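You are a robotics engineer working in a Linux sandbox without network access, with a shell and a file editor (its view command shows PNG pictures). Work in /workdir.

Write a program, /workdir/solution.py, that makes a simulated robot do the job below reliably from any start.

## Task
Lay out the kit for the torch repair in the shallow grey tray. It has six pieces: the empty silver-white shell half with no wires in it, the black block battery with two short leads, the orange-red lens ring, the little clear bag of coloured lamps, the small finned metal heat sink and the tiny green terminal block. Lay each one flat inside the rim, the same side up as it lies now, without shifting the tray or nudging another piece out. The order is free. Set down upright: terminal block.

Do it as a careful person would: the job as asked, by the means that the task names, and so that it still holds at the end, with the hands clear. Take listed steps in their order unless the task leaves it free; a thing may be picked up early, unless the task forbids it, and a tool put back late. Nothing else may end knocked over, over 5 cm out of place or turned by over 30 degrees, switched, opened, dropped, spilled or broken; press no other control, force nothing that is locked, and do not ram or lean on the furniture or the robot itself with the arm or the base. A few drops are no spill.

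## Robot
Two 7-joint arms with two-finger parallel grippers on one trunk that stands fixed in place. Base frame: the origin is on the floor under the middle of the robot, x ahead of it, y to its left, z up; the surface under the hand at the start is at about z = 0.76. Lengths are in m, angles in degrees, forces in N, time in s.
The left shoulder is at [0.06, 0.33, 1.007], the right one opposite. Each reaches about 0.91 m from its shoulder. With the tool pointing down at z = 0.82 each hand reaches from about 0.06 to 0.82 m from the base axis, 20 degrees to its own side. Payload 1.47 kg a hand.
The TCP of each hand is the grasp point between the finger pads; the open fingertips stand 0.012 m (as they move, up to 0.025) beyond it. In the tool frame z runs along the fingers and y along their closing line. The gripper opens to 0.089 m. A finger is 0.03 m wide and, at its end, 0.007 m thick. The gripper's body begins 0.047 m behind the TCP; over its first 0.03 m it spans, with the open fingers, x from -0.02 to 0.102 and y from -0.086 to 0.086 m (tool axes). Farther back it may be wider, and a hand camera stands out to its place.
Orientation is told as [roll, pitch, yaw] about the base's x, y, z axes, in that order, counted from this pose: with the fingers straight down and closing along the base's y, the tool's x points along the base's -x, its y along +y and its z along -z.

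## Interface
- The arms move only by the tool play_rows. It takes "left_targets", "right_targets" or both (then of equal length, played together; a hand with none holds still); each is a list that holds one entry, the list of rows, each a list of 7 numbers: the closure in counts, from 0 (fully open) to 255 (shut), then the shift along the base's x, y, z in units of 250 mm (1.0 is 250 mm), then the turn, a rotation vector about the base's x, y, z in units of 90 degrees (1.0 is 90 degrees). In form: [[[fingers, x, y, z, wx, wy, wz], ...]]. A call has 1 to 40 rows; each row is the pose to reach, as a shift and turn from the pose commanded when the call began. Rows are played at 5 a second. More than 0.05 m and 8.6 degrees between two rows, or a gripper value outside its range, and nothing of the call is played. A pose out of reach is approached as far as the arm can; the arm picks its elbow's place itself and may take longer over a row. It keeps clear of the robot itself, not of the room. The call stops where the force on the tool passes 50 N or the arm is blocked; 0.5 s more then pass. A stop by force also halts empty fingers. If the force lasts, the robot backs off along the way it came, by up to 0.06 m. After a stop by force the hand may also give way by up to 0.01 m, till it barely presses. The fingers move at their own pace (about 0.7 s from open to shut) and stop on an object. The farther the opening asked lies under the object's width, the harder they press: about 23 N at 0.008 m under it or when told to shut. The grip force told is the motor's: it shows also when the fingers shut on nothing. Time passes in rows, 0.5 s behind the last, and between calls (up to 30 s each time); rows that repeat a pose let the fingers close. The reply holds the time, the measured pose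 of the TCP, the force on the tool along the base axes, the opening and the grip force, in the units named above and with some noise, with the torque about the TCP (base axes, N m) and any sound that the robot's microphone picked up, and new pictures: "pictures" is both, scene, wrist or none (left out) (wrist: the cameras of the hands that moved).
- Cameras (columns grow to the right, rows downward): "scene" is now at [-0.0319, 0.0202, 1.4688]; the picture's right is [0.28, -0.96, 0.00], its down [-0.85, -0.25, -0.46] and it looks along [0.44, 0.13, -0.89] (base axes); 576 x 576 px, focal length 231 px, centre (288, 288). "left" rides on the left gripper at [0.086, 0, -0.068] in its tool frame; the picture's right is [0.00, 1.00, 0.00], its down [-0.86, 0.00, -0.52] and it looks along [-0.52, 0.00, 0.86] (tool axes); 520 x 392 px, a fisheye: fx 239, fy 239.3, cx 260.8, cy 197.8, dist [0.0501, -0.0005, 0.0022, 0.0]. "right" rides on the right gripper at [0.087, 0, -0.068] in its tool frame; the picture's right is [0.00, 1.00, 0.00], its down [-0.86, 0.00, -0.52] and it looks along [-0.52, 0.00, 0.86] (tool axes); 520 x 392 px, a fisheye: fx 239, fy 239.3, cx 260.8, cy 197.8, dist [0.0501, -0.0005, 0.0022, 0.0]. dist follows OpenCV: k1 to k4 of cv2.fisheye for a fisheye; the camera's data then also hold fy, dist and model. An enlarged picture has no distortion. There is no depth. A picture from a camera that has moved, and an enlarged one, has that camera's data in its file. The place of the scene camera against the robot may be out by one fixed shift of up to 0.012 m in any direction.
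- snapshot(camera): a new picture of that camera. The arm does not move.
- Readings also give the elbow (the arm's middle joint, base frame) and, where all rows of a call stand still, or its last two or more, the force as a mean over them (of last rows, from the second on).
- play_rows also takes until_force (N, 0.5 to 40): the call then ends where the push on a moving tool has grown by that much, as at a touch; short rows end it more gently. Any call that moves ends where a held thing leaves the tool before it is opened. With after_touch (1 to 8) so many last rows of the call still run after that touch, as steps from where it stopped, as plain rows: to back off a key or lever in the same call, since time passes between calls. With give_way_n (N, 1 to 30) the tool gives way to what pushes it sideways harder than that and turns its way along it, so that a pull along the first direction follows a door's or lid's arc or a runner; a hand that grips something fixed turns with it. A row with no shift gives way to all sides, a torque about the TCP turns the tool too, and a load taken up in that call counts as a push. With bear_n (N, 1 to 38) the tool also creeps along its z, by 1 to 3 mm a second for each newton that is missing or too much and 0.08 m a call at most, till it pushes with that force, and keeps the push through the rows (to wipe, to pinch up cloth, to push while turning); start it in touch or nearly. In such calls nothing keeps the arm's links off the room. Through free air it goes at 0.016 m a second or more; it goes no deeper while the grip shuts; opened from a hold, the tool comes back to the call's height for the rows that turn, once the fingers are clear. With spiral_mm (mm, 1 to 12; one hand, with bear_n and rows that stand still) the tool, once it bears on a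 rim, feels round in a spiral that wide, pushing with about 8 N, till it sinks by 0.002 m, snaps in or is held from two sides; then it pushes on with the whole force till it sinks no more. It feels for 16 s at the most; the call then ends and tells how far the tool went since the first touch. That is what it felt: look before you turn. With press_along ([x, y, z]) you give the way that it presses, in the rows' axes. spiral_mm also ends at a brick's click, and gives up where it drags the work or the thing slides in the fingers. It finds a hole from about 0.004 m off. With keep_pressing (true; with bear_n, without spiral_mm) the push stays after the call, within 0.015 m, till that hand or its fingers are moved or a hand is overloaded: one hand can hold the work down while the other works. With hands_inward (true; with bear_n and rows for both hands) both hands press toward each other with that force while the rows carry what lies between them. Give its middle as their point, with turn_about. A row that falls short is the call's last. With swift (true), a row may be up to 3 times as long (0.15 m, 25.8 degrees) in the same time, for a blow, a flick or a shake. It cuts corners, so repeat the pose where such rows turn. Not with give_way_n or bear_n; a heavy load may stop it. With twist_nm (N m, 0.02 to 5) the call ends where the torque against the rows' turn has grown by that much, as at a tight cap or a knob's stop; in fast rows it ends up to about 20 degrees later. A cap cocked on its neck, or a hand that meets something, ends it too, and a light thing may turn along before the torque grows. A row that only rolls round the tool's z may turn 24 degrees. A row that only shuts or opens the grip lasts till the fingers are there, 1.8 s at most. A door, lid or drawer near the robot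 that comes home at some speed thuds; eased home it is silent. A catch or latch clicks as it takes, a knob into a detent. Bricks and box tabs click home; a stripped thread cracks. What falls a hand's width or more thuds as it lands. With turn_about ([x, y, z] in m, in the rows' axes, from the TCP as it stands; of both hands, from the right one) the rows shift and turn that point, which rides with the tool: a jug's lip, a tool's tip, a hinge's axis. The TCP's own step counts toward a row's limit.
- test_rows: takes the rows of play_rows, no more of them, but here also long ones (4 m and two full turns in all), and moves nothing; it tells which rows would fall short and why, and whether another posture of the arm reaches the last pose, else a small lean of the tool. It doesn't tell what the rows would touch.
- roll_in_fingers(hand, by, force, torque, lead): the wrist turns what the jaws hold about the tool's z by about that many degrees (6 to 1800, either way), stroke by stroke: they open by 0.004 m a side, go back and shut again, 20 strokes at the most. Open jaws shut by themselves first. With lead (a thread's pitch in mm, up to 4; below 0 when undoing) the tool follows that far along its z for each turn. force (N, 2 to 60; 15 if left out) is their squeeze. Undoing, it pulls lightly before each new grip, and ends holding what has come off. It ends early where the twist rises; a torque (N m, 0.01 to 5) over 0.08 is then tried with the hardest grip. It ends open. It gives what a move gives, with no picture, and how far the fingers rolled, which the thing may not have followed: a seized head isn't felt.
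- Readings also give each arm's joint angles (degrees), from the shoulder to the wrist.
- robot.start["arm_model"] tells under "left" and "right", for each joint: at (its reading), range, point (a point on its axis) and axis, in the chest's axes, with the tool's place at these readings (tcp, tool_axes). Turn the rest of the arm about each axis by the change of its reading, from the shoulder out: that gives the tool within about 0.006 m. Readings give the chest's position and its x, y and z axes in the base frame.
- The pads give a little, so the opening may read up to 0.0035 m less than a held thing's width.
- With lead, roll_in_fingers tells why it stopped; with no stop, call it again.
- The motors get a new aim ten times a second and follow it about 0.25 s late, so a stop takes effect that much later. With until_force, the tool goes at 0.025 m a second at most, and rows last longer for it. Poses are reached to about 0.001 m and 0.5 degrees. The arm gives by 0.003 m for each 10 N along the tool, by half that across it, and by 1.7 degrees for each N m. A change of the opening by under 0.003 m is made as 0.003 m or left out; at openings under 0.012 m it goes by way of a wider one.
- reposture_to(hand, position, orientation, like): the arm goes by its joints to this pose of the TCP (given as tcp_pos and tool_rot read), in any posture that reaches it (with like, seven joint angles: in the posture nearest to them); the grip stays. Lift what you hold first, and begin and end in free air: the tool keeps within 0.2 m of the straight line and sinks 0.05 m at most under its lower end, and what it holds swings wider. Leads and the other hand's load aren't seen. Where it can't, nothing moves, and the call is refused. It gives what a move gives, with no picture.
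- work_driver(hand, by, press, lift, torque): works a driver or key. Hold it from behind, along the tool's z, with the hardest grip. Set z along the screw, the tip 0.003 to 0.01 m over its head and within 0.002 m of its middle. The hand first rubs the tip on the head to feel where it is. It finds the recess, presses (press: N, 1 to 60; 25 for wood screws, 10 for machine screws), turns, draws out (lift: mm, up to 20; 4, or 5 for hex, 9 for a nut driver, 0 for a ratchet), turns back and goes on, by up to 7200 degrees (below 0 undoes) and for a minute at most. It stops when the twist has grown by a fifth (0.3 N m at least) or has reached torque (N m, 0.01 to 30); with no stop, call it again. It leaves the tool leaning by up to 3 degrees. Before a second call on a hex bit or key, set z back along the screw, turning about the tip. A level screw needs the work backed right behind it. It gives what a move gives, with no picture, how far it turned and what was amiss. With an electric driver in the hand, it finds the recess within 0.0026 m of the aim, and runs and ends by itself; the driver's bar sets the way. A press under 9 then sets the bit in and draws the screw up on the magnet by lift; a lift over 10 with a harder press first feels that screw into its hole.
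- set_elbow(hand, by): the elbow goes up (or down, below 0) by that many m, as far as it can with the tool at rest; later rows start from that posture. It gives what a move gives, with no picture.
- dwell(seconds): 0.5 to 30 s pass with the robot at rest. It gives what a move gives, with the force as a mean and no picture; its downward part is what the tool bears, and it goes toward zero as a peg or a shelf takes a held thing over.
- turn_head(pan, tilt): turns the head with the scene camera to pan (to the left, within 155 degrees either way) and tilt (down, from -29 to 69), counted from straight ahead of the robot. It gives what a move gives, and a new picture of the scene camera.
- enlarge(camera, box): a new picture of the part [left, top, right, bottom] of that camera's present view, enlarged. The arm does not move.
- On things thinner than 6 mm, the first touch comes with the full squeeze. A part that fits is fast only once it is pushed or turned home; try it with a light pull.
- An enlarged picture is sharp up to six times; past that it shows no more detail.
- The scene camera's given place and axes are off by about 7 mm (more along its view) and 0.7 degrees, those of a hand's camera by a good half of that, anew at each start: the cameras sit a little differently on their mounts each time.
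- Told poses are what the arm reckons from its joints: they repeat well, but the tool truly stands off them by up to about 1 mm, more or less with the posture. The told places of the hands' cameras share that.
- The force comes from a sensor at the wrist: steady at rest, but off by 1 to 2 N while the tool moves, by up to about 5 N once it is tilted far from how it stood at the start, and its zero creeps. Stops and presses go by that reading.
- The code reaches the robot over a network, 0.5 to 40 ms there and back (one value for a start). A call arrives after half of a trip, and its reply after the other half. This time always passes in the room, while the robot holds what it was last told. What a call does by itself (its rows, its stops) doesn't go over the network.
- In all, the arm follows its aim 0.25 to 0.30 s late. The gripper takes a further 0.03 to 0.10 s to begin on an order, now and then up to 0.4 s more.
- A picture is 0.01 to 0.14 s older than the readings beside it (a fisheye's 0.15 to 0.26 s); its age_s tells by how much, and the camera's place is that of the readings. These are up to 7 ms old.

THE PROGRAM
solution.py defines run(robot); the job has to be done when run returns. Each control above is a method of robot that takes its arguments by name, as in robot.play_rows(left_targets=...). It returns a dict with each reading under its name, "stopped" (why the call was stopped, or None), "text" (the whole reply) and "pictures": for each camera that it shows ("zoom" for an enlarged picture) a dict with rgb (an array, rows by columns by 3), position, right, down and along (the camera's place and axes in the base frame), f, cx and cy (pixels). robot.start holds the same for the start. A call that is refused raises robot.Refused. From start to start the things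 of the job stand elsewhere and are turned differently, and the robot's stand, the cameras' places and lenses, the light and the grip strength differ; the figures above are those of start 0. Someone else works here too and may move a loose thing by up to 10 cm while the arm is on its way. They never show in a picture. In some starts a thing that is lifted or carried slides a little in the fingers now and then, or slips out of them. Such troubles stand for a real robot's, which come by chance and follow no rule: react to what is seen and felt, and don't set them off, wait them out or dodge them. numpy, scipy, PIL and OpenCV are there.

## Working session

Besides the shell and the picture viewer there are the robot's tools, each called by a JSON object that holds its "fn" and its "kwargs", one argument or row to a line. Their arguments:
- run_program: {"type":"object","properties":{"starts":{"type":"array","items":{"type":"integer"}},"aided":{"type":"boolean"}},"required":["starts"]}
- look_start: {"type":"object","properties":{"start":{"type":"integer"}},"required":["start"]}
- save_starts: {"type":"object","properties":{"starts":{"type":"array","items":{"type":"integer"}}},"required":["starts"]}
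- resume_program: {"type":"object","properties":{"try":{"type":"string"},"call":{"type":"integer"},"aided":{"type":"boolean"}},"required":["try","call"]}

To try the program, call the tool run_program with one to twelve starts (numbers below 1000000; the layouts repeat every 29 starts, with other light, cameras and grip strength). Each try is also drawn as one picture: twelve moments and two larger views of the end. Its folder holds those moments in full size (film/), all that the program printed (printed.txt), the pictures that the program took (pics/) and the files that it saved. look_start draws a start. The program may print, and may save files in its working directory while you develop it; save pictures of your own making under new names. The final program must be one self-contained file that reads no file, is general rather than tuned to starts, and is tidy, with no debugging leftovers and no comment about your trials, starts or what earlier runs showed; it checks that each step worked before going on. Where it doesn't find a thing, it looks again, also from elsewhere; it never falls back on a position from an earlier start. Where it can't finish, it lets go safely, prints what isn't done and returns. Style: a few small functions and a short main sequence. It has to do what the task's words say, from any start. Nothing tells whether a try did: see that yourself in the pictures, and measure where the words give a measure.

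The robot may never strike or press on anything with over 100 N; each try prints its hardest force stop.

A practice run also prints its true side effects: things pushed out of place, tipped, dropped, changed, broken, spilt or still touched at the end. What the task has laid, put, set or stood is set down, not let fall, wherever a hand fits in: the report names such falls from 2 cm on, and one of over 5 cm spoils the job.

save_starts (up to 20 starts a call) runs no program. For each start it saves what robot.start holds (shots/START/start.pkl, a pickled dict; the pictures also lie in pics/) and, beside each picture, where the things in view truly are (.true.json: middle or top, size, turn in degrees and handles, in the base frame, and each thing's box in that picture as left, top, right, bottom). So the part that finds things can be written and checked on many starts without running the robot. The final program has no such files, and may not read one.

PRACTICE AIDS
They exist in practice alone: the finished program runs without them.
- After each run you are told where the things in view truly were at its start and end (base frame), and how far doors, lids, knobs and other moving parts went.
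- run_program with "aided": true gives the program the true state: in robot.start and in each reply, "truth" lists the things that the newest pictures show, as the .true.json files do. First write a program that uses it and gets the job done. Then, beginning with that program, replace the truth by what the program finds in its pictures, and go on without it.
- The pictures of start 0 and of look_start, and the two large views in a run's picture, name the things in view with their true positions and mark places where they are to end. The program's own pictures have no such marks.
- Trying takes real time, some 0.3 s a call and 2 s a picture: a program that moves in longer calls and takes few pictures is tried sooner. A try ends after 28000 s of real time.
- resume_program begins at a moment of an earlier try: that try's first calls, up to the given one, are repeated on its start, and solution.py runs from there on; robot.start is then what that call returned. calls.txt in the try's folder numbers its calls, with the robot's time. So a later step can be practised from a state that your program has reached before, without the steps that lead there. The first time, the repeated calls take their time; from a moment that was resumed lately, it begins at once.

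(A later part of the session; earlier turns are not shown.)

View /workdir/runs/002_start1/pics/000_scene.png

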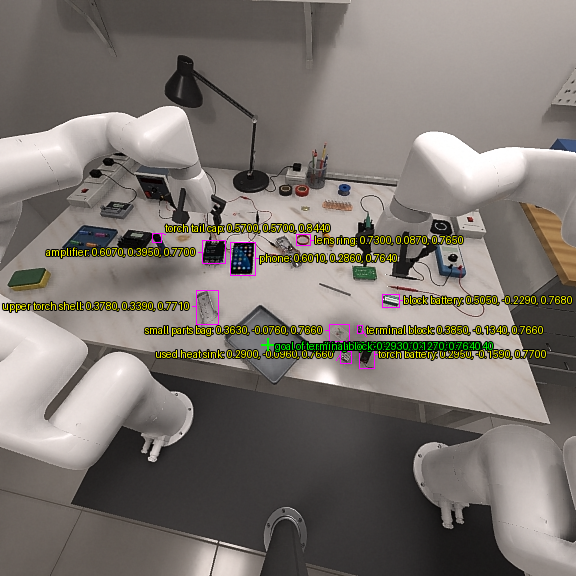

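```bash
cd /workdir; cat > tab.py <<'E'
import json,glob,collections,pickle
allt=collections.defaultdict(dict)
for s in range(40):
    for c in ['scene','left','right']:
        for t in json.load(open(f'shots/{s}/pics/000_{c}.true.json'))['things']:
            if 'centre' in t and 'size' in t: allt[t['name']][s]=t
for n,d in allt.items():
    print('==',n,len(d))
    seen=set()
    for s,t in d.items():
        k=(tuple(t['centre']),tuple(t['size']),t['yaw'],t['tilt'],tuple(t['foot_top_z']))
        if k in seen: continue
        seen.add(k); print('  ',s,*k)
for s in range(40):
    d=pickle.load(open(f'shots/{s}/start.pkl','rb'))
    print(s,d['left_tcp_pos'],d['left_tool_rot'],d['right_tcp_pos'],d['right_tool_rot'],d['head pan, tilt'],d['chest position'],d['pictures']['scene']['f'],d['pictures']['left']['f'],d['pictures']['right']['f'])
E
python3 tab.py
```

```text
== lens ring 40
   0 (0.73, 0.087, 0.765) (0.051, 0.049, 0.011) -90.0 0 (0.76, 0.771)
   2 (0.73, -0.013, 0.765) (0.051, 0.049, 0.011) -90.0 0 (0.76, 0.771)
   4 (0.73, 0.037, 0.765) (0.051, 0.049, 0.011) -90.0 0 (0.76, 0.771)
   10 (0.78, 0.037, 0.765) (0.051, 0.049, 0.011) -90.0 0 (0.76, 0.771)
   21 (0.78, 0.087, 0.765) (0.051, 0.049, 0.011) -90.0 0 (0.76, 0.771)
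== upper torch shell 40
   0 (0.342, 0.412, 0.771) (0.115, 0.053, 0.023) 29.0 0 (0.76, 0.783)
   1 (0.378, 0.339, 0.771) (0.115, 0.053, 0.023) -146.0 0 (0.76, 0.783)
   2 (0.374, 0.442, 0.771) (0.115, 0.053, 0.023) -165.0 0 (0.76, 0.783)
   3 (0.396, 0.498, 0.771) (0.115, 0.053, 0.023) 65.0 0 (0.76, 0.783)
   4 (0.44, 0.494, 0.771) (0.115, 0.053, 0.023) 115.0 0 (0.76, 0.783)
   5 (0.299, 0.154, 0.771) (0.115, 0.053, 0.023) 111.0 0 (0.76, 0.783)
   6 (0.433, 0.548, 0.771) (0.115, 0.053, 0.023) 107.0 0 (0.76, 0.783)
   7 (0.31, 0.253, 0.771) (0.115, 0.053, 0.023) 168.0 0 (0.76, 0.783)
   8 (0.333, 0.417, 0.771) (0.115, 0.053, 0.023) 67.0 0 (0.76, 0.783)
   9 (0.302, 0.466, 0.771) (0.115, 0.053, 0.023) -98.0 0 (0.76, 0.783)
   10 (0.459, 0.406, 0.771) (0.115, 0.053, 0.023) -18.0 0 (0.76, 0.783)
   11 (0.281, 0.14, 0.771) (0.115, 0.053, 0.023) 72.0 0 (0.76, 0.783)
   12 (0.262, 0.275, 0.771) (0.115, 0.053, 0.023) 169.0 0 (0.76, 0.783)
   13 (0.287, 0.442, 0.771) (0.115, 0.053, 0.023) 11.0 0 (0.76, 0.783)
   14 (0.471, 0.424, 0.771) (0.115, 0.053, 0.023) -150.0 0 (0.76, 0.783)
   15 (0.285, 0.188, 0.771) (0.115, 0.053, 0.023) 16.0 0 (0.76, 0.783)
   16 (0.451, 0.273, 0.771) (0.115, 0.053, 0.023) 118.0 0 (0.76, 0.783)
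   17 (0.433, 0.311, 0.771) (0.115, 0.053, 0.023) -91.0 0 (0.76, 0.783)
   18 (0.433, 0.384, 0.771) (0.115, 0.053, 0.023) 50.0 0 (0.76, 0.783)
   19 (0.354, 0.329, 0.771) (0.115, 0.053, 0.023) 152.0 0 (0.76, 0.783)
   20 (0.364, 0.414, 0.771) (0.115, 0.053, 0.023) 104.0 0 (0.76, 0.783)
   21 (0.491, 0.455, 0.771) (0.115, 0.053, 0.023) -73.0 0 (0.76, 0.783)
   22 (0.426, 0.355, 0.771) (0.115, 0.053, 0.023) 68.0 0 (0.76, 0.783)
   23 (0.351, 0.393, 0.771) (0.115, 0.053, 0.023) 56.0 0 (0.76, 0.783)
   24 (0.299, 0.454, 0.771) (0.115, 0.053, 0.023) -139.0 0 (0.76, 0.783)
   25 (0.317, 0.336, 0.771) (0.115, 0.053, 0.023) 122.0 0 (0.76, 0.783)
   26 (0.357, 0.426, 0.771) (0.115, 0.053, 0.023) -74.0 0 (0.76, 0.783)
   27 (0.261, 0.267, 0.771) (0.115, 0.053, 0.023) -153.0 0 (0.76, 0.783)
   28 (0.362, 0.46, 0.771) (0.115, 0.053, 0.023) 2.0 0 (0.76, 0.783)
   37 (0.334, 0.417, 0.771) (0.115, 0.053, 0.023) 67.0 0 (0.76, 0.783)
== torch battery 40
   0 (0.376, -0.217, 0.77) (0.058, 0.041, 0.02) 51.0 0 (0.76, 0.78)
   1 (0.295, -0.159, 0.77) (0.058, 0.041, 0.02) 161.0 0 (0.76, 0.78)
   2 (0.322, -0.154, 0.77) (0.058, 0.041, 0.02) -146.0 0 (0.76, 0.78)
   3 (0.345, -0.112, 0.77) (0.058, 0.041, 0.02) -115.0 0 (0.76, 0.78)
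   4 (0.406, -0.183, 0.77) (0.058, 0.041, 0.02) -139.0 0 (0.76, 0.78)
   5 (0.474, -0.168, 0.77) (0.058, 0.041, 0.02) -90.0 0 (0.76, 0.78)
   6 (0.288, -0.193, 0.77) (0.058, 0.041, 0.02) -114.0 0 (0.76, 0.78)
   7 (0.292, -0.217, 0.77) (0.058, 0.041, 0.02) -88.0 0 (0.76, 0.78)
   8 (0.36, -0.246, 0.77) (0.058, 0.041, 0.02) 147.0 0 (0.76, 0.78)
   9 (0.391, -0.221, 0.77) (0.058, 0.041, 0.02) 91.0 0 (0.76, 0.78)
   10 (0.412, -0.152, 0.77) (0.058, 0.041, 0.02) -94.0 0 (0.76, 0.78)
   11 (0.443, -0.234, 0.77) (0.058, 0.041, 0.02) 95.0 0 (0.76, 0.78)
   12 (0.306, -0.024, 0.77) (0.058, 0.041, 0.02) 137.0 0 (0.76, 0.78)
   13 (0.368, -0.162, 0.77) (0.058, 0.041, 0.02) -63.0 0 (0.76, 0.78)
   14 (0.384, -0.246, 0.77) (0.058, 0.041, 0.02) 14.0 0 (0.76, 0.78)
   15 (0.474, -0.068, 0.77) (0.058, 0.041, 0.02) -90.0 0 (0.76, 0.78)
   16 (0.338, -0.324, 0.77) (0.058, 0.041, 0.02) 150.0 0 (0.76, 0.78)
   17 (0.377, -0.167, 0.77) (0.058, 0.041, 0.02) 45.0 0 (0.76, 0.78)
   18 (0.346, -0.036, 0.77) (0.058, 0.041, 0.02) -7.0 0 (0.76, 0.78)
   19 (0.397, -0.199, 0.77) (0.058, 0.041, 0.02) 151.0 0 (0.76, 0.78)
   20 (0.427, -0.098, 0.77) (0.058, 0.041, 0.02) 42.0 0 (0.76, 0.78)
   21 (0.378, -0.241, 0.77) (0.058, 0.041, 0.02) 106.0 0 (0.76, 0.78)
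   22 (0.482, 0.076, 0.77) (0.058, 0.041, 0.02) 9.0 0 (0.76, 0.78)
   23 (0.322, -0.092, 0.77) (0.058, 0.041, 0.02) -49.0 0 (0.76, 0.78)
   24 (0.307, 0.07, 0.77) (0.058, 0.041, 0.02) 57.0 0 (0.76, 0.78)
   25 (0.326, -0.17, 0.77) (0.058, 0.041, 0.02) 72.0 0 (0.76, 0.78)
   26 (0.313, 0.053, 0.77) (0.058, 0.041, 0.02) 25.0 0 (0.76, 0.78)
   27 (0.44, -0.149, 0.77) (0.058, 0.041, 0.02) 59.0 0 (0.76, 0.78)
   28 (0.264, -0.068, 0.77) (0.058, 0.041, 0.02) 42.0 0 (0.76, 0.78)
   33 (0.406, -0.184, 0.77) (0.058, 0.041, 0.02) -139.0 0 (0.76, 0.78)
   37 (0.36, -0.247, 0.77) (0.058, 0.041, 0.02) 147.0 0 (0.76, 0.78)
== small parts bag 40
   0 (0.246, -0.231, 0.766) (0.034, 0.052, 0.012) -59.0 0 (0.76, 0.772)
   1 (0.363, -0.076, 0.766) (0.034, 0.052, 0.012) -32.0 0 (0.76, 0.772)
   2 (0.413, -0.353, 0.766) (0.034, 0.052, 0.012) 105.0 0 (0.76, 0.772)
   3 (0.408, -0.306, 0.766) (0.034, 0.052, 0.012) -61.0 0 (0.76, 0.772)
   4 (0.248, -0.271, 0.766) (0.034, 0.052, 0.012) -53.0 0 (0.76, 0.772)
   5 (0.242, -0.199, 0.766) (0.034, 0.052, 0.012) -37.0 0 (0.76, 0.772)
   6 (0.393, -0.247, 0.766) (0.034, 0.052, 0.012) 35.0 0 (0.76, 0.772)
   7 (0.413, -0.105, 0.766) (0.034, 0.052, 0.012) 35.0 0 (0.76, 0.772)
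   8 (0.348, -0.133, 0.766) (0.034, 0.052, 0.012) -73.0 0 (0.76, 0.772)
   9 (0.279, -0.287, 0.766) (0.034, 0.052, 0.012) 81.0 0 (0.76, 0.772)
   10 (0.478, -0.303, 0.766) (0.034, 0.052, 0.012) -139.0 0 (0.76, 0.772)
   11 (0.39, -0.141, 0.766) (0.034, 0.052, 0.012) -125.0 0 (0.76, 0.772)
   12 (0.317, 0.083, 0.766) (0.034, 0.052, 0.012) -22.0 0 (0.76, 0.772)
   13 (0.4, -0.321, 0.766) (0.034, 0.052, 0.012) -76.0 0 (0.76, 0.772)
   14 (0.276, -0.055, 0.766) (0.034, 0.052, 0.012) -93.0 0 (0.76, 0.772)
   15 (0.411, -0.255, 0.766) (0.034, 0.052, 0.012) -179.0 0 (0.76, 0.772)
   16 (0.348, -0.143, 0.766) (0.034, 0.052, 0.012) -127.0 0 (0.76, 0.772)
   17 (0.332, -0.319, 0.766) (0.034, 0.052, 0.012) -127.0 0 (0.76, 0.772)
   18 (0.48, -0.121, 0.766) (0.034, 0.052, 0.012) 38.0 0 (0.76, 0.772)
   19 (0.268, -0.223, 0.766) (0.034, 0.052, 0.012) -110.0 0 (0.76, 0.772)
   20 (0.272, -0.3, 0.766) (0.034, 0.052, 0.012) -41.0 0 (0.76, 0.772)
   21 (0.407, -0.126, 0.766) (0.034, 0.052, 0.012) 164.0 0 (0.76, 0.772)
   22 (0.236, -0.168, 0.766) (0.034, 0.052, 0.012) -94.0 0 (0.76, 0.772)
   23 (0.333, -0.261, 0.766) (0.034, 0.052, 0.012) 34.0 0 (0.76, 0.772)
   24 (0.448, -0.074, 0.766) (0.034, 0.052, 0.012) -131.0 0 (0.76, 0.772)
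   25 (0.462, -0.287, 0.766) (0.034, 0.052, 0.012) -94.0 0 (0.76, 0.772)
   26 (0.294, -0.254, 0.766) (0.034, 0.052, 0.012) -58.0 0 (0.76, 0.772)
   27 (0.442, -0.344, 0.766) (0.034, 0.052, 0.012) 12.0 0 (0.76, 0.772)
   28 (0.385, -0.136, 0.766) (0.034, 0.052, 0.012) 59.0 0 (0.76, 0.772)
   33 (0.248, -0.271, 0.766) (0.034, 0.052, 0.012) -54.0 0 (0.76, 0.772)
== used heat sink 40
   0 (0.304, -0.044, 0.766) (0.022, 0.02, 0.013) 59.0 0 (0.76, 0.773)
   1 (0.29, -0.096, 0.766) (0.022, 0.02, 0.013) -113.0 0 (0.76, 0.773)
   2 (0.326, -0.394, 0.766) (0.022, 0.02, 0.013) -42.0 0 (0.76, 0.773)
   3 (0.436, -0.201, 0.766) (0.022, 0.02, 0.013) -136.0 0 (0.76, 0.773)
   4 (0.252, -0.123, 0.766) (0.022, 0.02, 0.013) 84.0 0 (0.76, 0.773)
   5 (0.378, -0.192, 0.766) (0.022, 0.02, 0.013) -165.0 0 (0.76, 0.773)
   6 (0.251, -0.065, 0.766) (0.022, 0.02, 0.013) 14.0 0 (0.76, 0.773)
   7 (0.353, -0.218, 0.766) (0.022, 0.02, 0.013) 131.0 0 (0.76, 0.773)
   8 (0.23, -0.108, 0.766) (0.022, 0.02, 0.013) 21.0 0 (0.76, 0.773)
   9 (0.47, -0.122, 0.766) (0.022, 0.02, 0.013) -15.0 0 (0.76, 0.773)
   10 (0.38, -0.259, 0.766) (0.022, 0.02, 0.013) 175.0 0 (0.76, 0.773)
   11 (0.269, -0.293, 0.766) (0.022, 0.02, 0.013) 56.0 0 (0.76, 0.773)
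   12 (0.463, -0.119, 0.766) (0.022, 0.02, 0.013) -122.0 0 (0.76, 0.773)
   13 (0.346, -0.051, 0.766) (0.022, 0.02, 0.013) 167.0 0 (0.76, 0.773)
   14 (0.261, -0.146, 0.766) (0.022, 0.02, 0.013) 87.0 0 (0.76, 0.773)
   15 (0.271, 0.045, 0.766) (0.022, 0.02, 0.013) 132.0 0 (0.76, 0.773)
   16 (0.297, -0.406, 0.766) (0.022, 0.02, 0.013) -55.0 0 (0.76, 0.773)
   17 (0.416, -0.098, 0.766) (0.022, 0.02, 0.013) 22.0 0 (0.76, 0.773)
   18 (0.395, -0.165, 0.766) (0.022, 0.02, 0.013) -174.0 0 (0.76, 0.773)
   19 (0.457, -0.279, 0.766) (0.022, 0.02, 0.013) -50.0 0 (0.76, 0.773)
   20 (0.351, -0.35, 0.766) (0.022, 0.02, 0.013) 167.0 0 (0.76, 0.773)
   21 (0.409, -0.311, 0.766) (0.022, 0.02, 0.013) 26.0 0 (0.76, 0.773)
   22 (0.265, -0.112, 0.766) (0.022, 0.02, 0.013) 125.0 0 (0.76, 0.773)
   23 (0.44, -0.09, 0.766) (0.022, 0.02, 0.013) 106.0 0 (0.76, 0.773)
   24 (0.346, -0.22, 0.766) (0.022, 0.02, 0.013) -128.0 0 (0.76, 0.773)
   25 (0.465, -0.239, 0.766) (0.022, 0.02, 0.013) 56.0 0 (0.76, 0.773)
   26 (0.456, -0.127, 0.766) (0.022, 0.02, 0.013) -95.0 0 (0.76, 0.773)
   27 (0.237, -0.249, 0.766) (0.022, 0.02, 0.013) -128.0 0 (0.76, 0.773)
   28 (0.423, -0.291, 0.766) (0.022, 0.02, 0.013) -144.0 0 (0.76, 0.773)
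== terminal block 40
   0 (0.376, -0.05, 0.766) (0.02, 0.01, 0.013) -5.0 0 (0.76, 0.773)
   1 (0.385, -0.134, 0.766) (0.02, 0.01, 0.013) 169.0 0 (0.76, 0.773)
   2 (0.283, -0.39, 0.766) (0.02, 0.01, 0.013) 159.0 0 (0.76, 0.773)
   3 (0.255, -0.109, 0.766) (0.02, 0.01, 0.013) -109.0 0 (0.76, 0.773)
   4 (0.277, -0.212, 0.766) (0.02, 0.01, 0.013) 132.0 0 (0.76, 0.773)
   5 (0.473, -0.241, 0.766) (0.02, 0.01, 0.013) -56.0 0 (0.76, 0.773)
   6 (0.251, -0.14, 0.766) (0.02, 0.01, 0.013) 4.0 0 (0.76, 0.773)
   7 (0.324, -0.287, 0.766) (0.02, 0.01, 0.013) 170.0 0 (0.76, 0.773)
   8 (0.358, -0.32, 0.766) (0.02, 0.01, 0.013) -102.0 0 (0.76, 0.773)
   9 (0.263, -0.146, 0.766) (0.02, 0.01, 0.013) 81.0 0 (0.76, 0.773)
   10 (0.374, -0.299, 0.766) (0.02, 0.01, 0.013) 115.0 0 (0.76, 0.773)
   11 (0.38, -0.407, 0.766) (0.02, 0.01, 0.013) 60.0 0 (0.76, 0.773)
   12 (0.402, -0.208, 0.766) (0.02, 0.01, 0.013) 7.0 0 (0.76, 0.773)
   13 (0.228, -0.224, 0.766) (0.02, 0.01, 0.013) 117.0 0 (0.76, 0.773)
   14 (0.463, -0.308, 0.766) (0.02, 0.01, 0.013) 57.0 0 (0.76, 0.773)
   15 (0.328, -0.318, 0.766) (0.02, 0.01, 0.013) -137.0 0 (0.76, 0.773)
   16 (0.406, -0.237, 0.766) (0.02, 0.01, 0.013) -8.0 0 (0.76, 0.773)
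   17 (0.443, -0.244, 0.766) (0.02, 0.01, 0.013) -19.0 0 (0.76, 0.773)
   18 (0.464, -0.295, 0.766) (0.02, 0.01, 0.013) 65.0 0 (0.76, 0.773)
   19 (0.396, -0.067, 0.766) (0.02, 0.01, 0.013) -101.0 0 (0.76, 0.773)
   20 (0.42, -0.351, 0.766) (0.02, 0.01, 0.013) -45.0 0 (0.76, 0.773)
   21 (0.363, -0.07, 0.766) (0.02, 0.01, 0.013) -2.0 0 (0.76, 0.773)
   22 (0.354, -0.209, 0.766) (0.02, 0.01, 0.013) 114.0 0 (0.76, 0.773)
   23 (0.268, -0.157, 0.766) (0.02, 0.01, 0.013) -141.0 0 (0.76, 0.773)
   24 (0.382, -0.102, 0.766) (0.02, 0.01, 0.013) -92.0 0 (0.76, 0.773)
   25 (0.285, -0.11, 0.766) (0.02, 0.01, 0.013) 32.0 0 (0.76, 0.773)
   26 (0.274, -0.146, 0.766) (0.02, 0.01, 0.013) -94.0 0 (0.76, 0.773)
   27 (0.454, -0.289, 0.766) (0.02, 0.01, 0.013) 82.0 0 (0.76, 0.773)
   28 (0.389, -0.032, 0.766) (0.02, 0.01, 0.013) -9.0 0 (0.76, 0.773)
   33 (0.277, -0.212, 0.766) (0.02, 0.01, 0.013) 131.0 0 (0.76, 0.773)
== parts tray 25
   0 (0.313, 0.11, 0.772) (0.2, 0.15, 0.025) 149.0 0 (0.76, 0.785)
   5 (0.321, -0.044, 0.772) (0.2, 0.15, 0.025) 1.0 0 (0.76, 0.785)
   7 (0.313, 0.076, 0.772) (0.2, 0.15, 0.025) 147.0 0 (0.76, 0.785)
   9 (0.339, 0.061, 0.772) (0.2, 0.15, 0.025) 121.0 0 (0.76, 0.785)
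   10 (0.339, 0.033, 0.772) (0.2, 0.15, 0.025) 76.0 0 (0.76, 0.785)
   11 (0.44, 0.01, 0.772) (0.2, 0.15, 0.025) -90.0 0 (0.76, 0.785)
   14 (0.289, 0.122, 0.772) (0.2, 0.15, 0.025) -85.0 0 (0.76, 0.785)
   15 (0.44, 0.11, 0.772) (0.2, 0.15, 0.025) -90.0 0 (0.76, 0.785)
   17 (0.354, 0.108, 0.772) (0.2, 0.15, 0.025) -27.0 0 (0.76, 0.785)
   18 (0.317, 0.106, 0.772) (0.2, 0.15, 0.025) -91.0 0 (0.76, 0.785)
   20 (0.371, 0.175, 0.772) (0.2, 0.15, 0.025) 70.0 0 (0.76, 0.785)
   21 (0.36, 0.051, 0.772) (0.2, 0.15, 0.025) 177.0 0 (0.76, 0.785)
   22 (0.351, 0.072, 0.772) (0.2, 0.15, 0.025) 83.0 0 (0.76, 0.785)
   23 (0.382, 0.104, 0.772) (0.2, 0.15, 0.025) 50.0 0 (0.76, 0.785)
   25 (0.344, 0.121, 0.772) (0.2, 0.15, 0.025) 95.0 0 (0.76, 0.785)
   26 (0.44, 0.06, 0.772) (0.2, 0.15, 0.025) -90.0 0 (0.76, 0.785)
   28 (0.416, 0.138, 0.772) (0.2, 0.15, 0.025) -83.0 0 (0.76, 0.785)
   30 (0.293, 0.127, 0.772) (0.2, 0.15, 0.025) -121.0 0 (0.76, 0.785)
   31 (0.363, 0.044, 0.772) (0.2, 0.15, 0.025) 7.0 0 (0.76, 0.785)
   37 (0.386, 0.035, 0.772) (0.2, 0.15, 0.025) -85.0 0 (0.76, 0.785)
== block battery 35
   0 (0.505, -0.229, 0.768) (0.048, 0.026, 0.017) 82.0 0 (0.76, 0.777)
   2 (0.505, -0.329, 0.768) (0.048, 0.026, 0.017) 82.0 0 (0.76, 0.777)
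   4 (0.505, -0.279, 0.768) (0.048, 0.026, 0.017) 82.0 0 (0.76, 0.777)
   10 (0.555, -0.279, 0.768) (0.048, 0.026, 0.017) 82.0 0 (0.76, 0.777)
   21 (0.555, -0.229, 0.768) (0.048, 0.026, 0.017) 82.0 0 (0.76, 0.777)
== torch reflector 19
   0 (0.611, 0.093, 0.777) (0.046, 0.045, 0.023) -58.0 69 (0.752, 0.802)
   4 (0.611, 0.043, 0.777) (0.046, 0.045, 0.023) -58.0 69 (0.752, 0.802)
   5 (0.611, -0.007, 0.777) (0.046, 0.045, 0.023) -58.0 69 (0.752, 0.802)
   10 (0.661, 0.043, 0.777) (0.046, 0.045, 0.023) -58.0 69 (0.752, 0.802)
   23 (0.661, 0.093, 0.777) (0.046, 0.045, 0.023) -58.0 69 (0.752, 0.802)
== stylus 26
   0 (0.52, -0.051, 0.764) (0.111, 0.008, 0.007) 75.0 0 (0.76, 0.767)
   2 (0.52, -0.151, 0.764) (0.111, 0.008, 0.007) 75.0 0 (0.76, 0.767)
   4 (0.52, -0.1, 0.764) (0.111, 0.008, 0.007) 75.0 0 (0.76, 0.767)
   7 (0.52, -0.101, 0.764) (0.111, 0.008, 0.007) 75.0 0 (0.76, 0.767)
   10 (0.57, -0.101, 0.764) (0.111, 0.008, 0.007) 75.0 0 (0.76, 0.767)
   21 (0.57, -0.051, 0.764) (0.111, 0.008, 0.007) 75.0 0 (0.76, 0.767)
   23 (0.57, -0.05, 0.764) (0.111, 0.008, 0.007) 75.0 0 (0.76, 0.767)
   28 (0.52, -0.05, 0.764) (0.111, 0.008, 0.007) 75.0 0 (0.76, 0.767)
== phone 29
   0 (0.601, 0.286, 0.764) (0.077, 0.153, 0.009) -78.0 0 (0.76, 0.769)
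   4 (0.601, 0.237, 0.764) (0.077, 0.153, 0.009) -78.0 0 (0.76, 0.769)
   5 (0.601, 0.186, 0.764) (0.077, 0.153, 0.009) -78.0 0 (0.76, 0.769)
   7 (0.601, 0.236, 0.764) (0.077, 0.153, 0.009) -78.0 0 (0.76, 0.769)
   10 (0.651, 0.236, 0.764) (0.077, 0.153, 0.009) -78.0 0 (0.76, 0.769)
== circuit board 25
   0 (0.605, -0.145, 0.767) (0.08, 0.055, 0.014) -84.0 0 (0.76, 0.774)
   2 (0.605, -0.245, 0.767) (0.08, 0.055, 0.014) -84.0 0 (0.76, 0.774)
   4 (0.605, -0.195, 0.767) (0.08, 0.055, 0.014) -84.0 0 (0.76, 0.774)
   18 (0.655, -0.195, 0.767) (0.08, 0.055, 0.014) -84.0 0 (0.76, 0.774)
   21 (0.655, -0.145, 0.767) (0.08, 0.055, 0.014) -84.0 0 (0.76, 0.774)
== amplifier 9
   1 (0.607, 0.395, 0.77) (0.069, 0.02, 0.092) 102.0 90 (0.76, 0.78)
   13 (0.607, 0.345, 0.77) (0.069, 0.02, 0.092) 102.0 90 (0.76, 0.78)
== torch tail cap 4
   1 (0.57, 0.57, 0.844) (0.025, 0.025, 0.016) -90.0 0 (0.836, 0.852)
   39 (0.62, 0.52, 0.844) (0.025, 0.025, 0.016) -90.0 0 (0.836, 0.852)
== amplifier power plug 2
   1 (0.663, 0.431, 0.77) (0.011, 0.011, 0.032) 102.0 90 (0.765, 0.775)
== glass fuse 22
   2 (0.506, -0.41, 0.763) (0.032, 0.006, 0.006) -75.0 22 (0.759, 0.767)
   3 (0.506, -0.31, 0.763) (0.032, 0.006, 0.006) -75.0 22 (0.759, 0.767)
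   7 (0.506, -0.36, 0.763) (0.032, 0.006, 0.006) -75.0 22 (0.759, 0.767)
   18 (0.556, -0.36, 0.763) (0.032, 0.006, 0.006) -75.0 22 (0.759, 0.767)
   21 (0.556, -0.31, 0.763) (0.032, 0.006, 0.006) -75.0 22 (0.759, 0.767)
== red probe 22
   2 (0.562, -0.366, 0.765) (0.106, 0.013, 0.011) 90.0 2 (0.758, 0.773)
   3 (0.562, -0.266, 0.765) (0.106, 0.013, 0.011) 90.0 2 (0.758, 0.773)
   4 (0.562, -0.316, 0.765) (0.106, 0.013, 0.011) 90.0 2 (0.758, 0.773)
   21 (0.612, -0.266, 0.765) (0.106, 0.013, 0.011) 90.0 2 (0.758, 0.773)
   39 (0.612, -0.316, 0.765) (0.106, 0.013, 0.011) 90.0 2 (0.758, 0.773)
== black probe 16
   2 (0.612, -0.366, 0.766) (0.106, 0.013, 0.011) 90.0 3 (0.759, 0.773)
   7 (0.612, -0.316, 0.766) (0.106, 0.013, 0.011) 90.0 3 (0.759, 0.773)
   14 (0.612, -0.266, 0.766) (0.106, 0.013, 0.011) 90.0 3 (0.759, 0.773)
   21 (0.662, -0.266, 0.766) (0.106, 0.013, 0.011) 90.0 3 (0.759, 0.773)
   39 (0.662, -0.316, 0.766) (0.106, 0.013, 0.011) 90.0 3 (0.759, 0.773)
== black probe plug 2
   2 (0.661, -0.525, 0.797) (0.009, 0.009, 0.014) -90.0 0 (0.79, 0.804)
   8 (0.661, -0.475, 0.797) (0.009, 0.009, 0.014) -90.0 0 (0.79, 0.804)
== torch switch board 4
   5 (0.67, 0.038, 0.773) (0.034, 0.038, 0.024) -146.0 0 (0.761, 0.785)
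   19 (0.67, 0.138, 0.773) (0.034, 0.038, 0.024) -146.0 0 (0.761, 0.785)
== lower torch shell 3
   5 (0.675, 0.038, 0.769) (0.111, 0.058, 0.018) -141.0 0 (0.76, 0.778)
== red probe plug 1
   8 (0.661, -0.505, 0.797) (0.009, 0.009, 0.014) -90.0 0 (0.79, 0.804)
== pocket torch 1
   39 (0.62, 0.52, 0.798) (0.035, 0.035, 0.076) -90.0 0 (0.76, 0.836)
0 [0.4259, 0.1814, 1.003] [0.1, -0.1, -0.1] [0.4381, -0.1488, 1.0488] [0.0, 0.0, 0.0] [16.1, 62.6] [0.0, -0.0, 1.007] 231.1 239.0 239.0
1 [0.5438, 0.3651, 0.9705] [0.0, -0.1, 0.1] [0.4396, -0.1436, 1.005] [0.0, 0.0, -0.1] [9.8, 53.9] [0.0002, 0.0, 1.0069] 268.7 239.0 239.0
2 [0.3747, 0.1123, 1.067] [-0.1, 0.0, -0.1] [0.4938, -0.3457, 0.9631] [-0.1, 0.0, -0.1] [5.2, 59.3] [0.0, 0.0002, 1.0069] 254.8 239.0 239.0
3 [0.4698, 0.2307, 1.0115] [-0.2, 0.0, 0.0] [0.4372, -0.152, 1.0064] [0.0, 0.0, 0.0] [15.0, 56.4] [0.0001, -0.0002, 1.007] 233.7 239.0 239.0
4 [0.4634, 0.232, 1.0644] [0.0, 0.0, -0.2] [0.4491, -0.1124, 0.9813] [0.0, 0.0, 0.0] [14.0, 56.4] [-0.0, 0.0001, 1.0069] 227.2 239.0 239.0
5 [0.4553, 0.0834, 0.9783] [0.0, 0.0, 0.0] [0.4227, -0.3268, 1.0656] [-0.1, -0.1, 0.0] [-9.3, 60.4] [-0.0, -0.0001, 1.007] 276.8 239.0 239.0
6 [0.487, 0.3201, 1.0196] [0.2, 0.0, 0.0] [0.436, -0.156, 1.0406] [0.0, 0.0, 0.0] [16.2, 56.0] [0.0001, 0.0002, 1.0071] 268.8 239.0 239.0
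7 [0.4338, 0.1619, 1.0289] [0.0, -0.1, 0.1] [0.4981, -0.2944, 1.011] [0.0, 0.1, 0.0] [3.2, 57.0] [0.0, -0.0002, 1.0071] 278.3 239.0 239.0
8 [0.4391, 0.147, 1.065] [0.0, 0.0, 0.0] [0.5396, -0.3123, 0.9959] [-0.1, 0.0, -0.1] [5.9, 51.8] [-0.0001, 0.0002, 1.0069] 231.6 239.0 239.0
9 [0.4277, 0.1766, 1.0348] [0.0, 0.1, 0.0] [0.4263, -0.1801, 1.0007] [0.0, 0.0, 0.0] [10.7, 60.2] [-0.0001, 0.0001, 1.007] 282.1 239.0 239.0
10 [0.4303, 0.1698, 1.0205] [0.0, 0.1, -0.1] [0.422, -0.1897, 1.0587] [0.0, 0.0, 0.0] [7.7, 54.1] [-0.0, 0.0001, 1.007] 287.0 239.0 239.0
11 [0.4957, 0.0864, 1.0644] [0.0, 0.0, 0.0] [0.4289, -0.3184, 1.0351] [0.0, 0.0, 0.0] [-13.0, 59.7] [-0.0001, 0.0, 1.007] 296.4 239.0 239.0
12 [0.4702, 0.2536, 0.9948] [-0.1, -0.1, 0.1] [0.6002, -0.278, 0.9962] [0.0, 0.0, 0.0] [15.3, 62.4] [0.0001, 0.0, 1.007] 280.5 239.0 239.0
13 [0.6247, 0.2164, 0.9717] [0.0, 0.0, 0.0] [0.4421, -0.1371, 1.0322] [0.0, 0.0, 0.0] [11.1, 57.7] [-0.0, -0.0, 1.0071] 291.8 239.0 239.0
14 [0.398, 0.2359, 1.0642] [0.0, 0.0, 0.0] [0.4312, -0.1695, 1.0327] [0.0, 0.0, -0.1] [5.2, 58.4] [0.0001, -0.0001, 1.0071] 277.5 239.0 239.0
15 [0.4738, 0.2477, 1.0036] [0.1, -0.1, -0.2] [0.4382, -0.1499, 1.0573] [0.0, -0.1, -0.1] [-5.5, 53.9] [0.0, 0.0, 1.007] 243.2 239.0 239.0
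16 [0.546, 0.0943, 0.9643] [0.0, 0.0, 0.0] [0.3993, -0.2337, 1.0715] [0.1, 0.0, 0.0] [-7.9, 48.8] [0.0, 0.0001, 1.007] 245.6 239.0 239.0
17 [0.4216, 0.1922, 1.039] [0.1, 0.0, 0.1] [0.436, -0.1552, 1.0086] [0.0, -0.1, -0.1] [-0.4, 49.7] [0.0001, 0.0001, 1.0069] 276.7 239.0 239.0
18 [0.4079, 0.2182, 1.0473] [0.0, 0.0, 0.0] [0.4399, -0.1449, 1.0679] [0.0, -0.1, -0.1] [5.2, 60.3] [0.0001, 0.0003, 1.007] 279.7 239.0 239.0
19 [0.4854, 0.2234, 0.9964] [0.0, -0.1, 0.0] [0.4142, -0.2055, 1.0386] [0.0, 0.0, -0.1] [1.9, 61.5] [0.0001, -0.0, 1.007] 264.2 239.0 239.0
20 [0.4063, 0.2219, 1.057] [0.0, 0.0, 0.0] [0.3747, -0.1142, 1.0701] [0.0, 0.0, 0.0] [6.8, 57.3] [0.0001, 0.0001, 1.0069] 266.6 239.0 239.0
21 [0.4185, 0.1984, 1.0543] [0.0, 0.0, 0.0] [0.4645, -0.168, 0.9902] [0.0, 0.1, 0.0] [6.9, 59.5] [-0.0, 0.0, 1.0071] 230.0 239.0 239.0
22 [0.4549, 0.2348, 1.0418] [0.0, 0.0, 0.0] [0.4486, -0.1137, 0.9872] [0.1, -0.1, 0.0] [6.4, 59.5] [0.0001, 0.0001, 1.0069] 292.8 239.0 239.0
23 [0.4027, 0.2293, 1.0399] [0.1, 0.0, 0.1] [0.4826, -0.1543, 0.9773] [0.0, 0.0, 0.0] [6.0, 52.6] [-0.0, 0.0, 1.0071] 254.5 239.0 239.0
24 [0.4842, 0.2364, 1.0074] [0.0, -0.1, 0.0] [0.4394, -0.1455, 1.0678] [0.0, 0.0, -0.1] [14.5, 57.1] [0.0001, 0.0, 1.007] 269.7 239.0 239.0
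25 [0.4218, 0.1903, 1.0357] [0.0, 0.0, 0.0] [0.4258, -0.1807, 1.0203] [0.0, 0.0, 0.0] [4.3, 55.7] [0.0, 0.0001, 1.0068] 267.5 239.0 239.0
26 [0.4355, 0.1573, 0.9928] [0.0, 0.0, 0.0] [0.4342, -0.1602, 1.0381] [0.0, 0.0, 0.0] [9.3, 55.8] [0.0002, 0.0001, 1.007] 275.6 239.0 239.0
27 [0.4897, 0.1818, 0.9826] [0.0, 0.0, -0.1] [0.4845, -0.2412, 0.9955] [0.0, 0.0, 0.0] [3.9, 60.6] [-0.0002, -0.0, 1.007] 280.8 239.0 239.0
28 [0.3862, 0.2547, 1.0703] [0.0, 0.1, -0.2] [0.4504, -0.1054, 1.0084] [0.0, 0.1, 0.0] [10.4, 54.4] [0.0, -0.0001, 1.007] 254.3 239.0 239.0
29 [0.4429, 0.2618, 1.0176] [0.0, 0.0, 0.0] [0.3711, -0.1256, 1.0707] [0.1, 0.1, -0.1] [16.3, 64.2] [-0.0, 0.0, 1.007] 238.3 239.0 239.0
30 [0.397, 0.2381, 1.0707] [0.0, 0.0, 0.0] [0.4551, -0.0865, 1.0137] [0.0, 0.0, 0.0] [9.3, 58.0] [-0.0001, -0.0001, 1.0069] 277.9 239.0 239.0
31 [0.4458, 0.1259, 1.0601] [0.0, 0.0, 0.0] [0.3779, -0.2674, 1.0719] [0.1, 0.0, -0.3] [2.2, 60.0] [0.0001, 0.0001, 1.0071] 234.1 239.0 239.0
32 [0.4747, 0.3059, 0.9609] [0.0, 0.0, 0.0] [0.4302, -0.17, 1.0602] [0.0, -0.1, 0.0] [10.2, 63.4] [0.0001, 0.0, 1.0071] 222.0 239.0 239.0
33 [0.4865, 0.2204, 0.9696] [0.0, 0.0, -0.1] [0.4217, -0.1908, 1.0244] [-0.1, 0.0, 0.0] [12.0, 54.2] [0.0001, -0.0002, 1.007] 258.6 239.0 239.0
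34 [0.4542, 0.0872, 0.9819] [0.0, 0.0, 0.0] [0.3707, -0.2774, 1.0712] [-0.1, -0.1, -0.1] [6.2, 57.2] [0.0001, -0.0, 1.0068] 291.3 239.0 239.0
35 [0.4499, 0.2765, 1.0498] [0.0, 0.0, 0.0] [0.4523, -0.0994, 0.9822] [0.0, 0.0, 0.0] [14.1, 58.6] [-0.0001, -0.0001, 1.0067] 230.0 239.0 239.0
36 [0.4266, 0.1796, 1.0229] [0.0, 0.0, 0.1] [0.426, -0.1801, 1.0036] [0.0, 0.1, -0.1] [4.6, 58.0] [-0.0001, -0.0001, 1.0071] 223.9 239.0 239.0
37 [0.4377, 0.1502, 0.9967] [0.0, 0.0, 0.0] [0.4884, -0.2935, 1.007] [0.0, 0.0, 0.0] [7.1, 54.8] [-0.0001, 0.0001, 1.0069] 275.4 239.0 239.0
38 [0.4951, 0.1996, 0.9676] [0.1, 0.2, 0.0] [0.5758, -0.2571, 0.9748] [0.0, 0.1, 0.0] [13.2, 58.1] [-0.0, 0.0001, 1.007] 254.2 239.0 239.0
39 [0.3817, 0.5687, 1.0693] [0.0, 0.0, 0.0] [0.4004, -0.2323, 1.0539] [0.1, -0.1, 0.0] [-0.3, 48.2] [-0.0001, 0.0, 1.0071] 224.5 239.0 239.0
```

```bash
cd /workdir; mkdir -p v; python3 -c "
import cv2,numpy as np
for name,ss in [('a',[0,5,11,12]),('b',[15,16,22,26])]:
    ims=[cv2.resize(cv2.imread(f'shots/{s}/pics/000_scene.png')[130:430,60:560],None,fx=2,fy=2,interpolation=cv2.INTER_CUBIC) for s in ss]
    cv2.imwrite(f'v/{name}.png',np.vstack([np.hstack(ims[:2]),np.hstack(ims[2:])]))
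"
```

```text
(no output)
```

View /workdir/v/a.png

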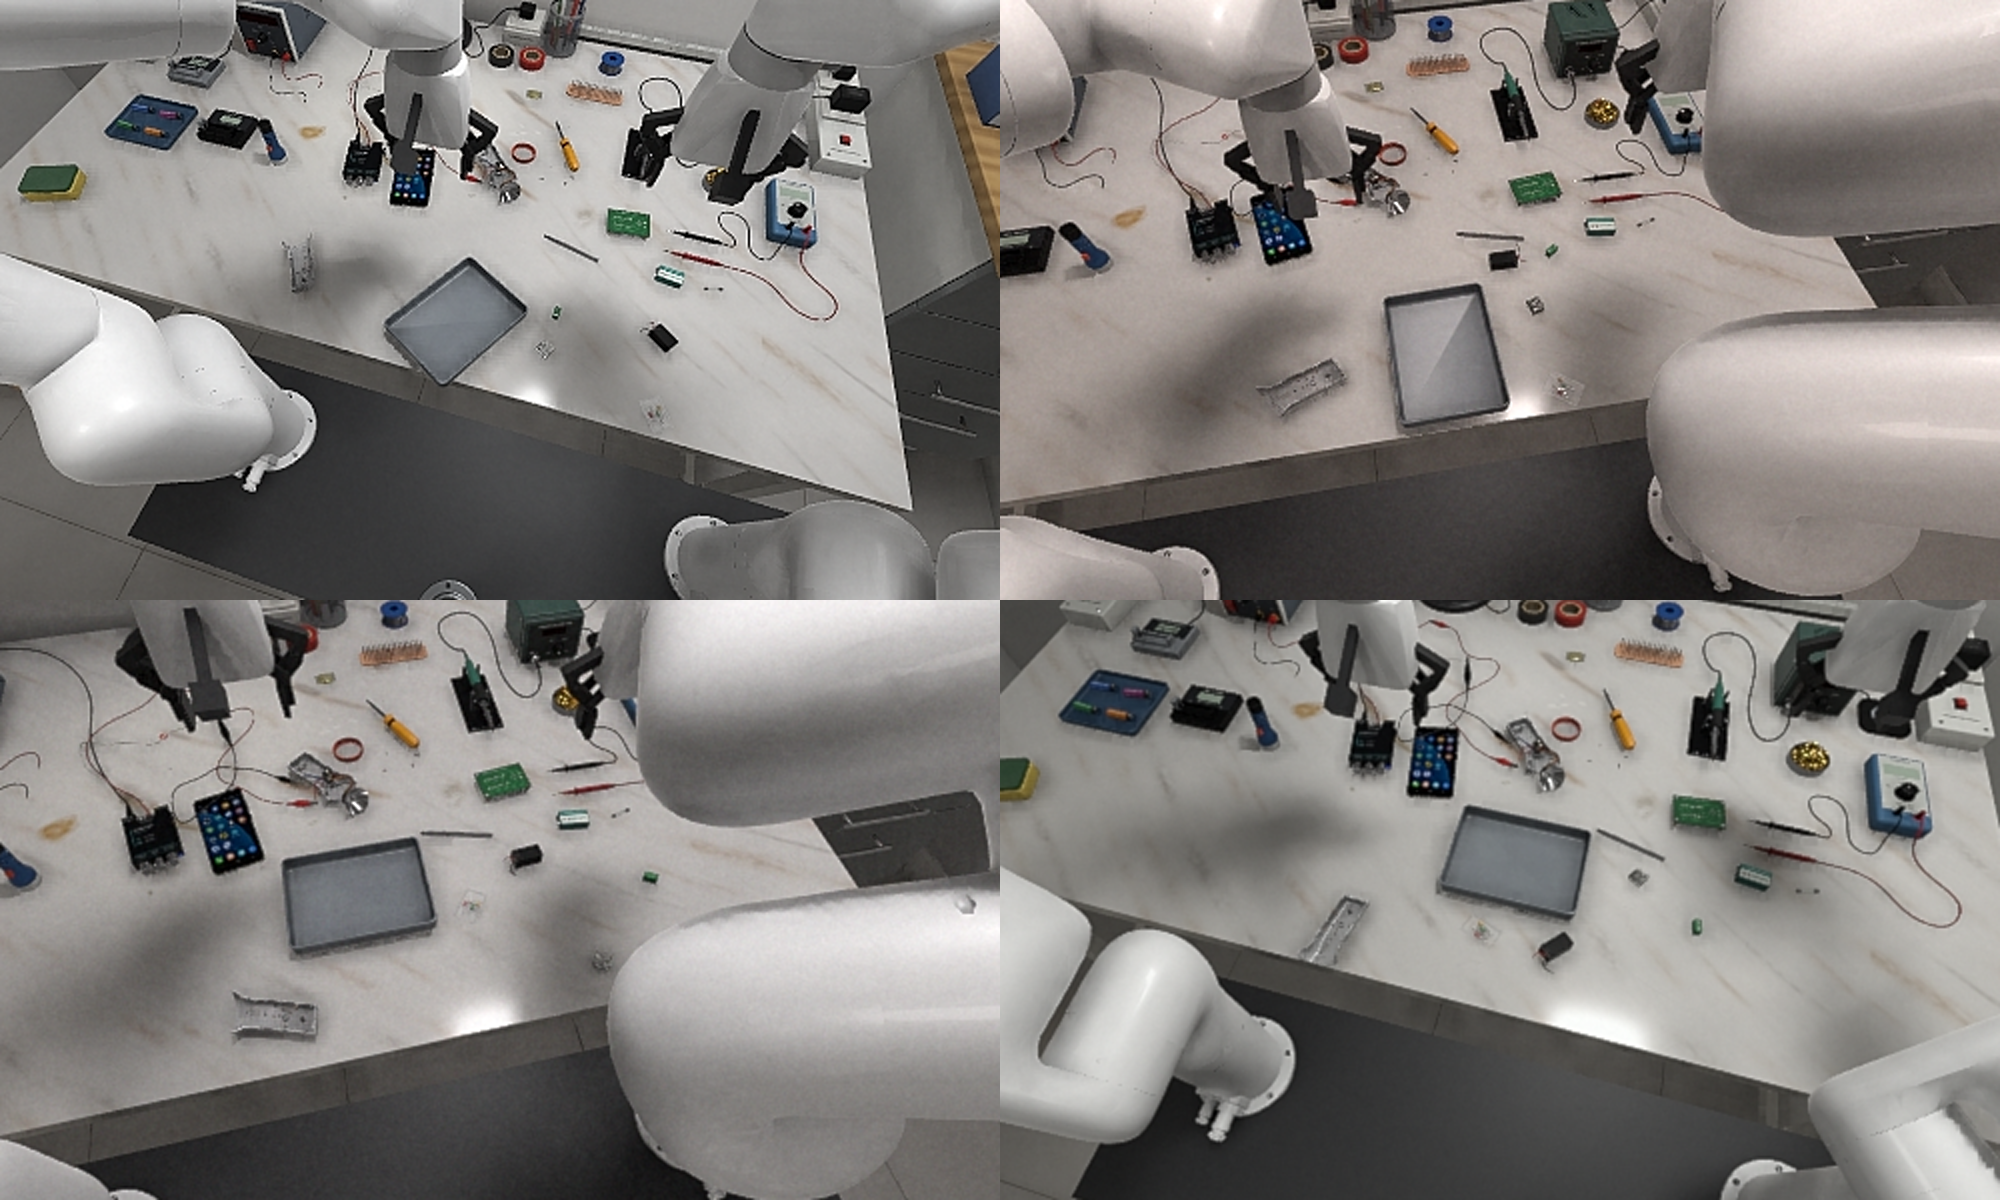

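```bash
cd /workdir; cat > solution.py <<'E'
import numpy as np, cv2, pickle
from scipy.spatial.transform import Rotation as Rot
R0=np.diag([-1.,1,-1])
class B:
    def __init__(s,robot):
        s.r=robot; s.last=robot.start; s.g={'left':0,'right':0}
    def pose(s,h):
        return np.array(s.last[h+'_tcp_pos']), Rot.from_euler('xyz',s.last[h+'_tool_rot'],degrees=True)
    def move(s,h,p,rpy=(0,0,0),g=None,**k):
        if g is not None: s.g[h]=g
        p0,r0=s.pose(h)
        d=np.array(p)-p0; w=(Rot.from_euler('xyz',rpy,degrees=True)*r0.inv()).as_rotvec(degrees=True)
        n=int(max(1,np.ceil(np.linalg.norm(d)/0.04),np.ceil(np.linalg.norm(w)/8)))
        rows=[[s.g[h],*(d*(i+1)/n/0.25),*(w*(i+1)/n/90)] for i in range(n)]
        rows=[[float(x) for x in r] for r in rows]
        s.last=s.r.play_rows(**{h+'_targets':[rows]},**k)
        print(h,p,rpy,'->',s.last[h+'_tcp_pos'],s.last[h+'_tool_rot'],s.last['stopped'],s.last[h+'_joint angles'],s.last['time_s'])
        return s.last
def proj(c,p):
    d=np.array(p)-c['position']; x,y,z=d@c['right'],d@c['down'],d@c['along']
    if c.get('model')=='fisheye':
        r=np.hypot(x,y); t=np.arctan2(r,z); k=c['dist']; td=t*(1+k[0]*t**2+k[1]*t**4+k[2]*t**6)
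        return c['cx']+c['f']*td*x/r, c['cy']+c['fy']*td*y/r
    return c['cx']+c['f']*x/z, c['cy']+c['f']*y/z
def run(robot):
    b=B(robot)
    T={t['name']:t for t in robot.start['truth'] if 'centre' in t} if isinstance(robot.start['truth'],list) else None
    print(robot.start['truth'])
    sc=robot.start['pictures']['scene']
    names=['upper torch shell','torch battery','lens ring','small parts bag','used heat sink','terminal block','parts tray']
    for n in names:
        u,v=proj(sc,T[n]['centre'])
        r=robot.enlarge(camera='scene',box=[int(u-48),int(v-48),int(u+48),int(v+48)])
        print(n,{k:(v if k!='rgb' else v.shape) for k,v in r['pictures']['zoom'].items()}, r['time_s'])
    print(r['text'])
    for n in names:
        c=np.array(T[n]['centre']); h='left' if c[1]>0.05 else 'right'
        r=b.move(h,[c[0],c[1],0.95])
        r=b.move(h,[c[0]+0.02,c[1],0.86 if n!='parts tray' else 0.93],pictures='wrist')
        u,v=proj(r['pictures'][h],c)
        w=60 if n!='parts tray' else 150
        z=robot.enlarge(camera=h,box=[int(u-w),max(0,int(v-w)),int(u+w),int(v+w)])
        print(n,{k:(v if k!='rgb' else v.shape) for k,v in z['pictures']['zoom'].items()},z['time_s'])
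        r=b.move(h,[c[0],c[1],0.95])
        r=b.move(h,[0.4,0.35 if h=='left' else -0.35,1.0])
    print(r['text'])
E
```

```text
(no output)
```

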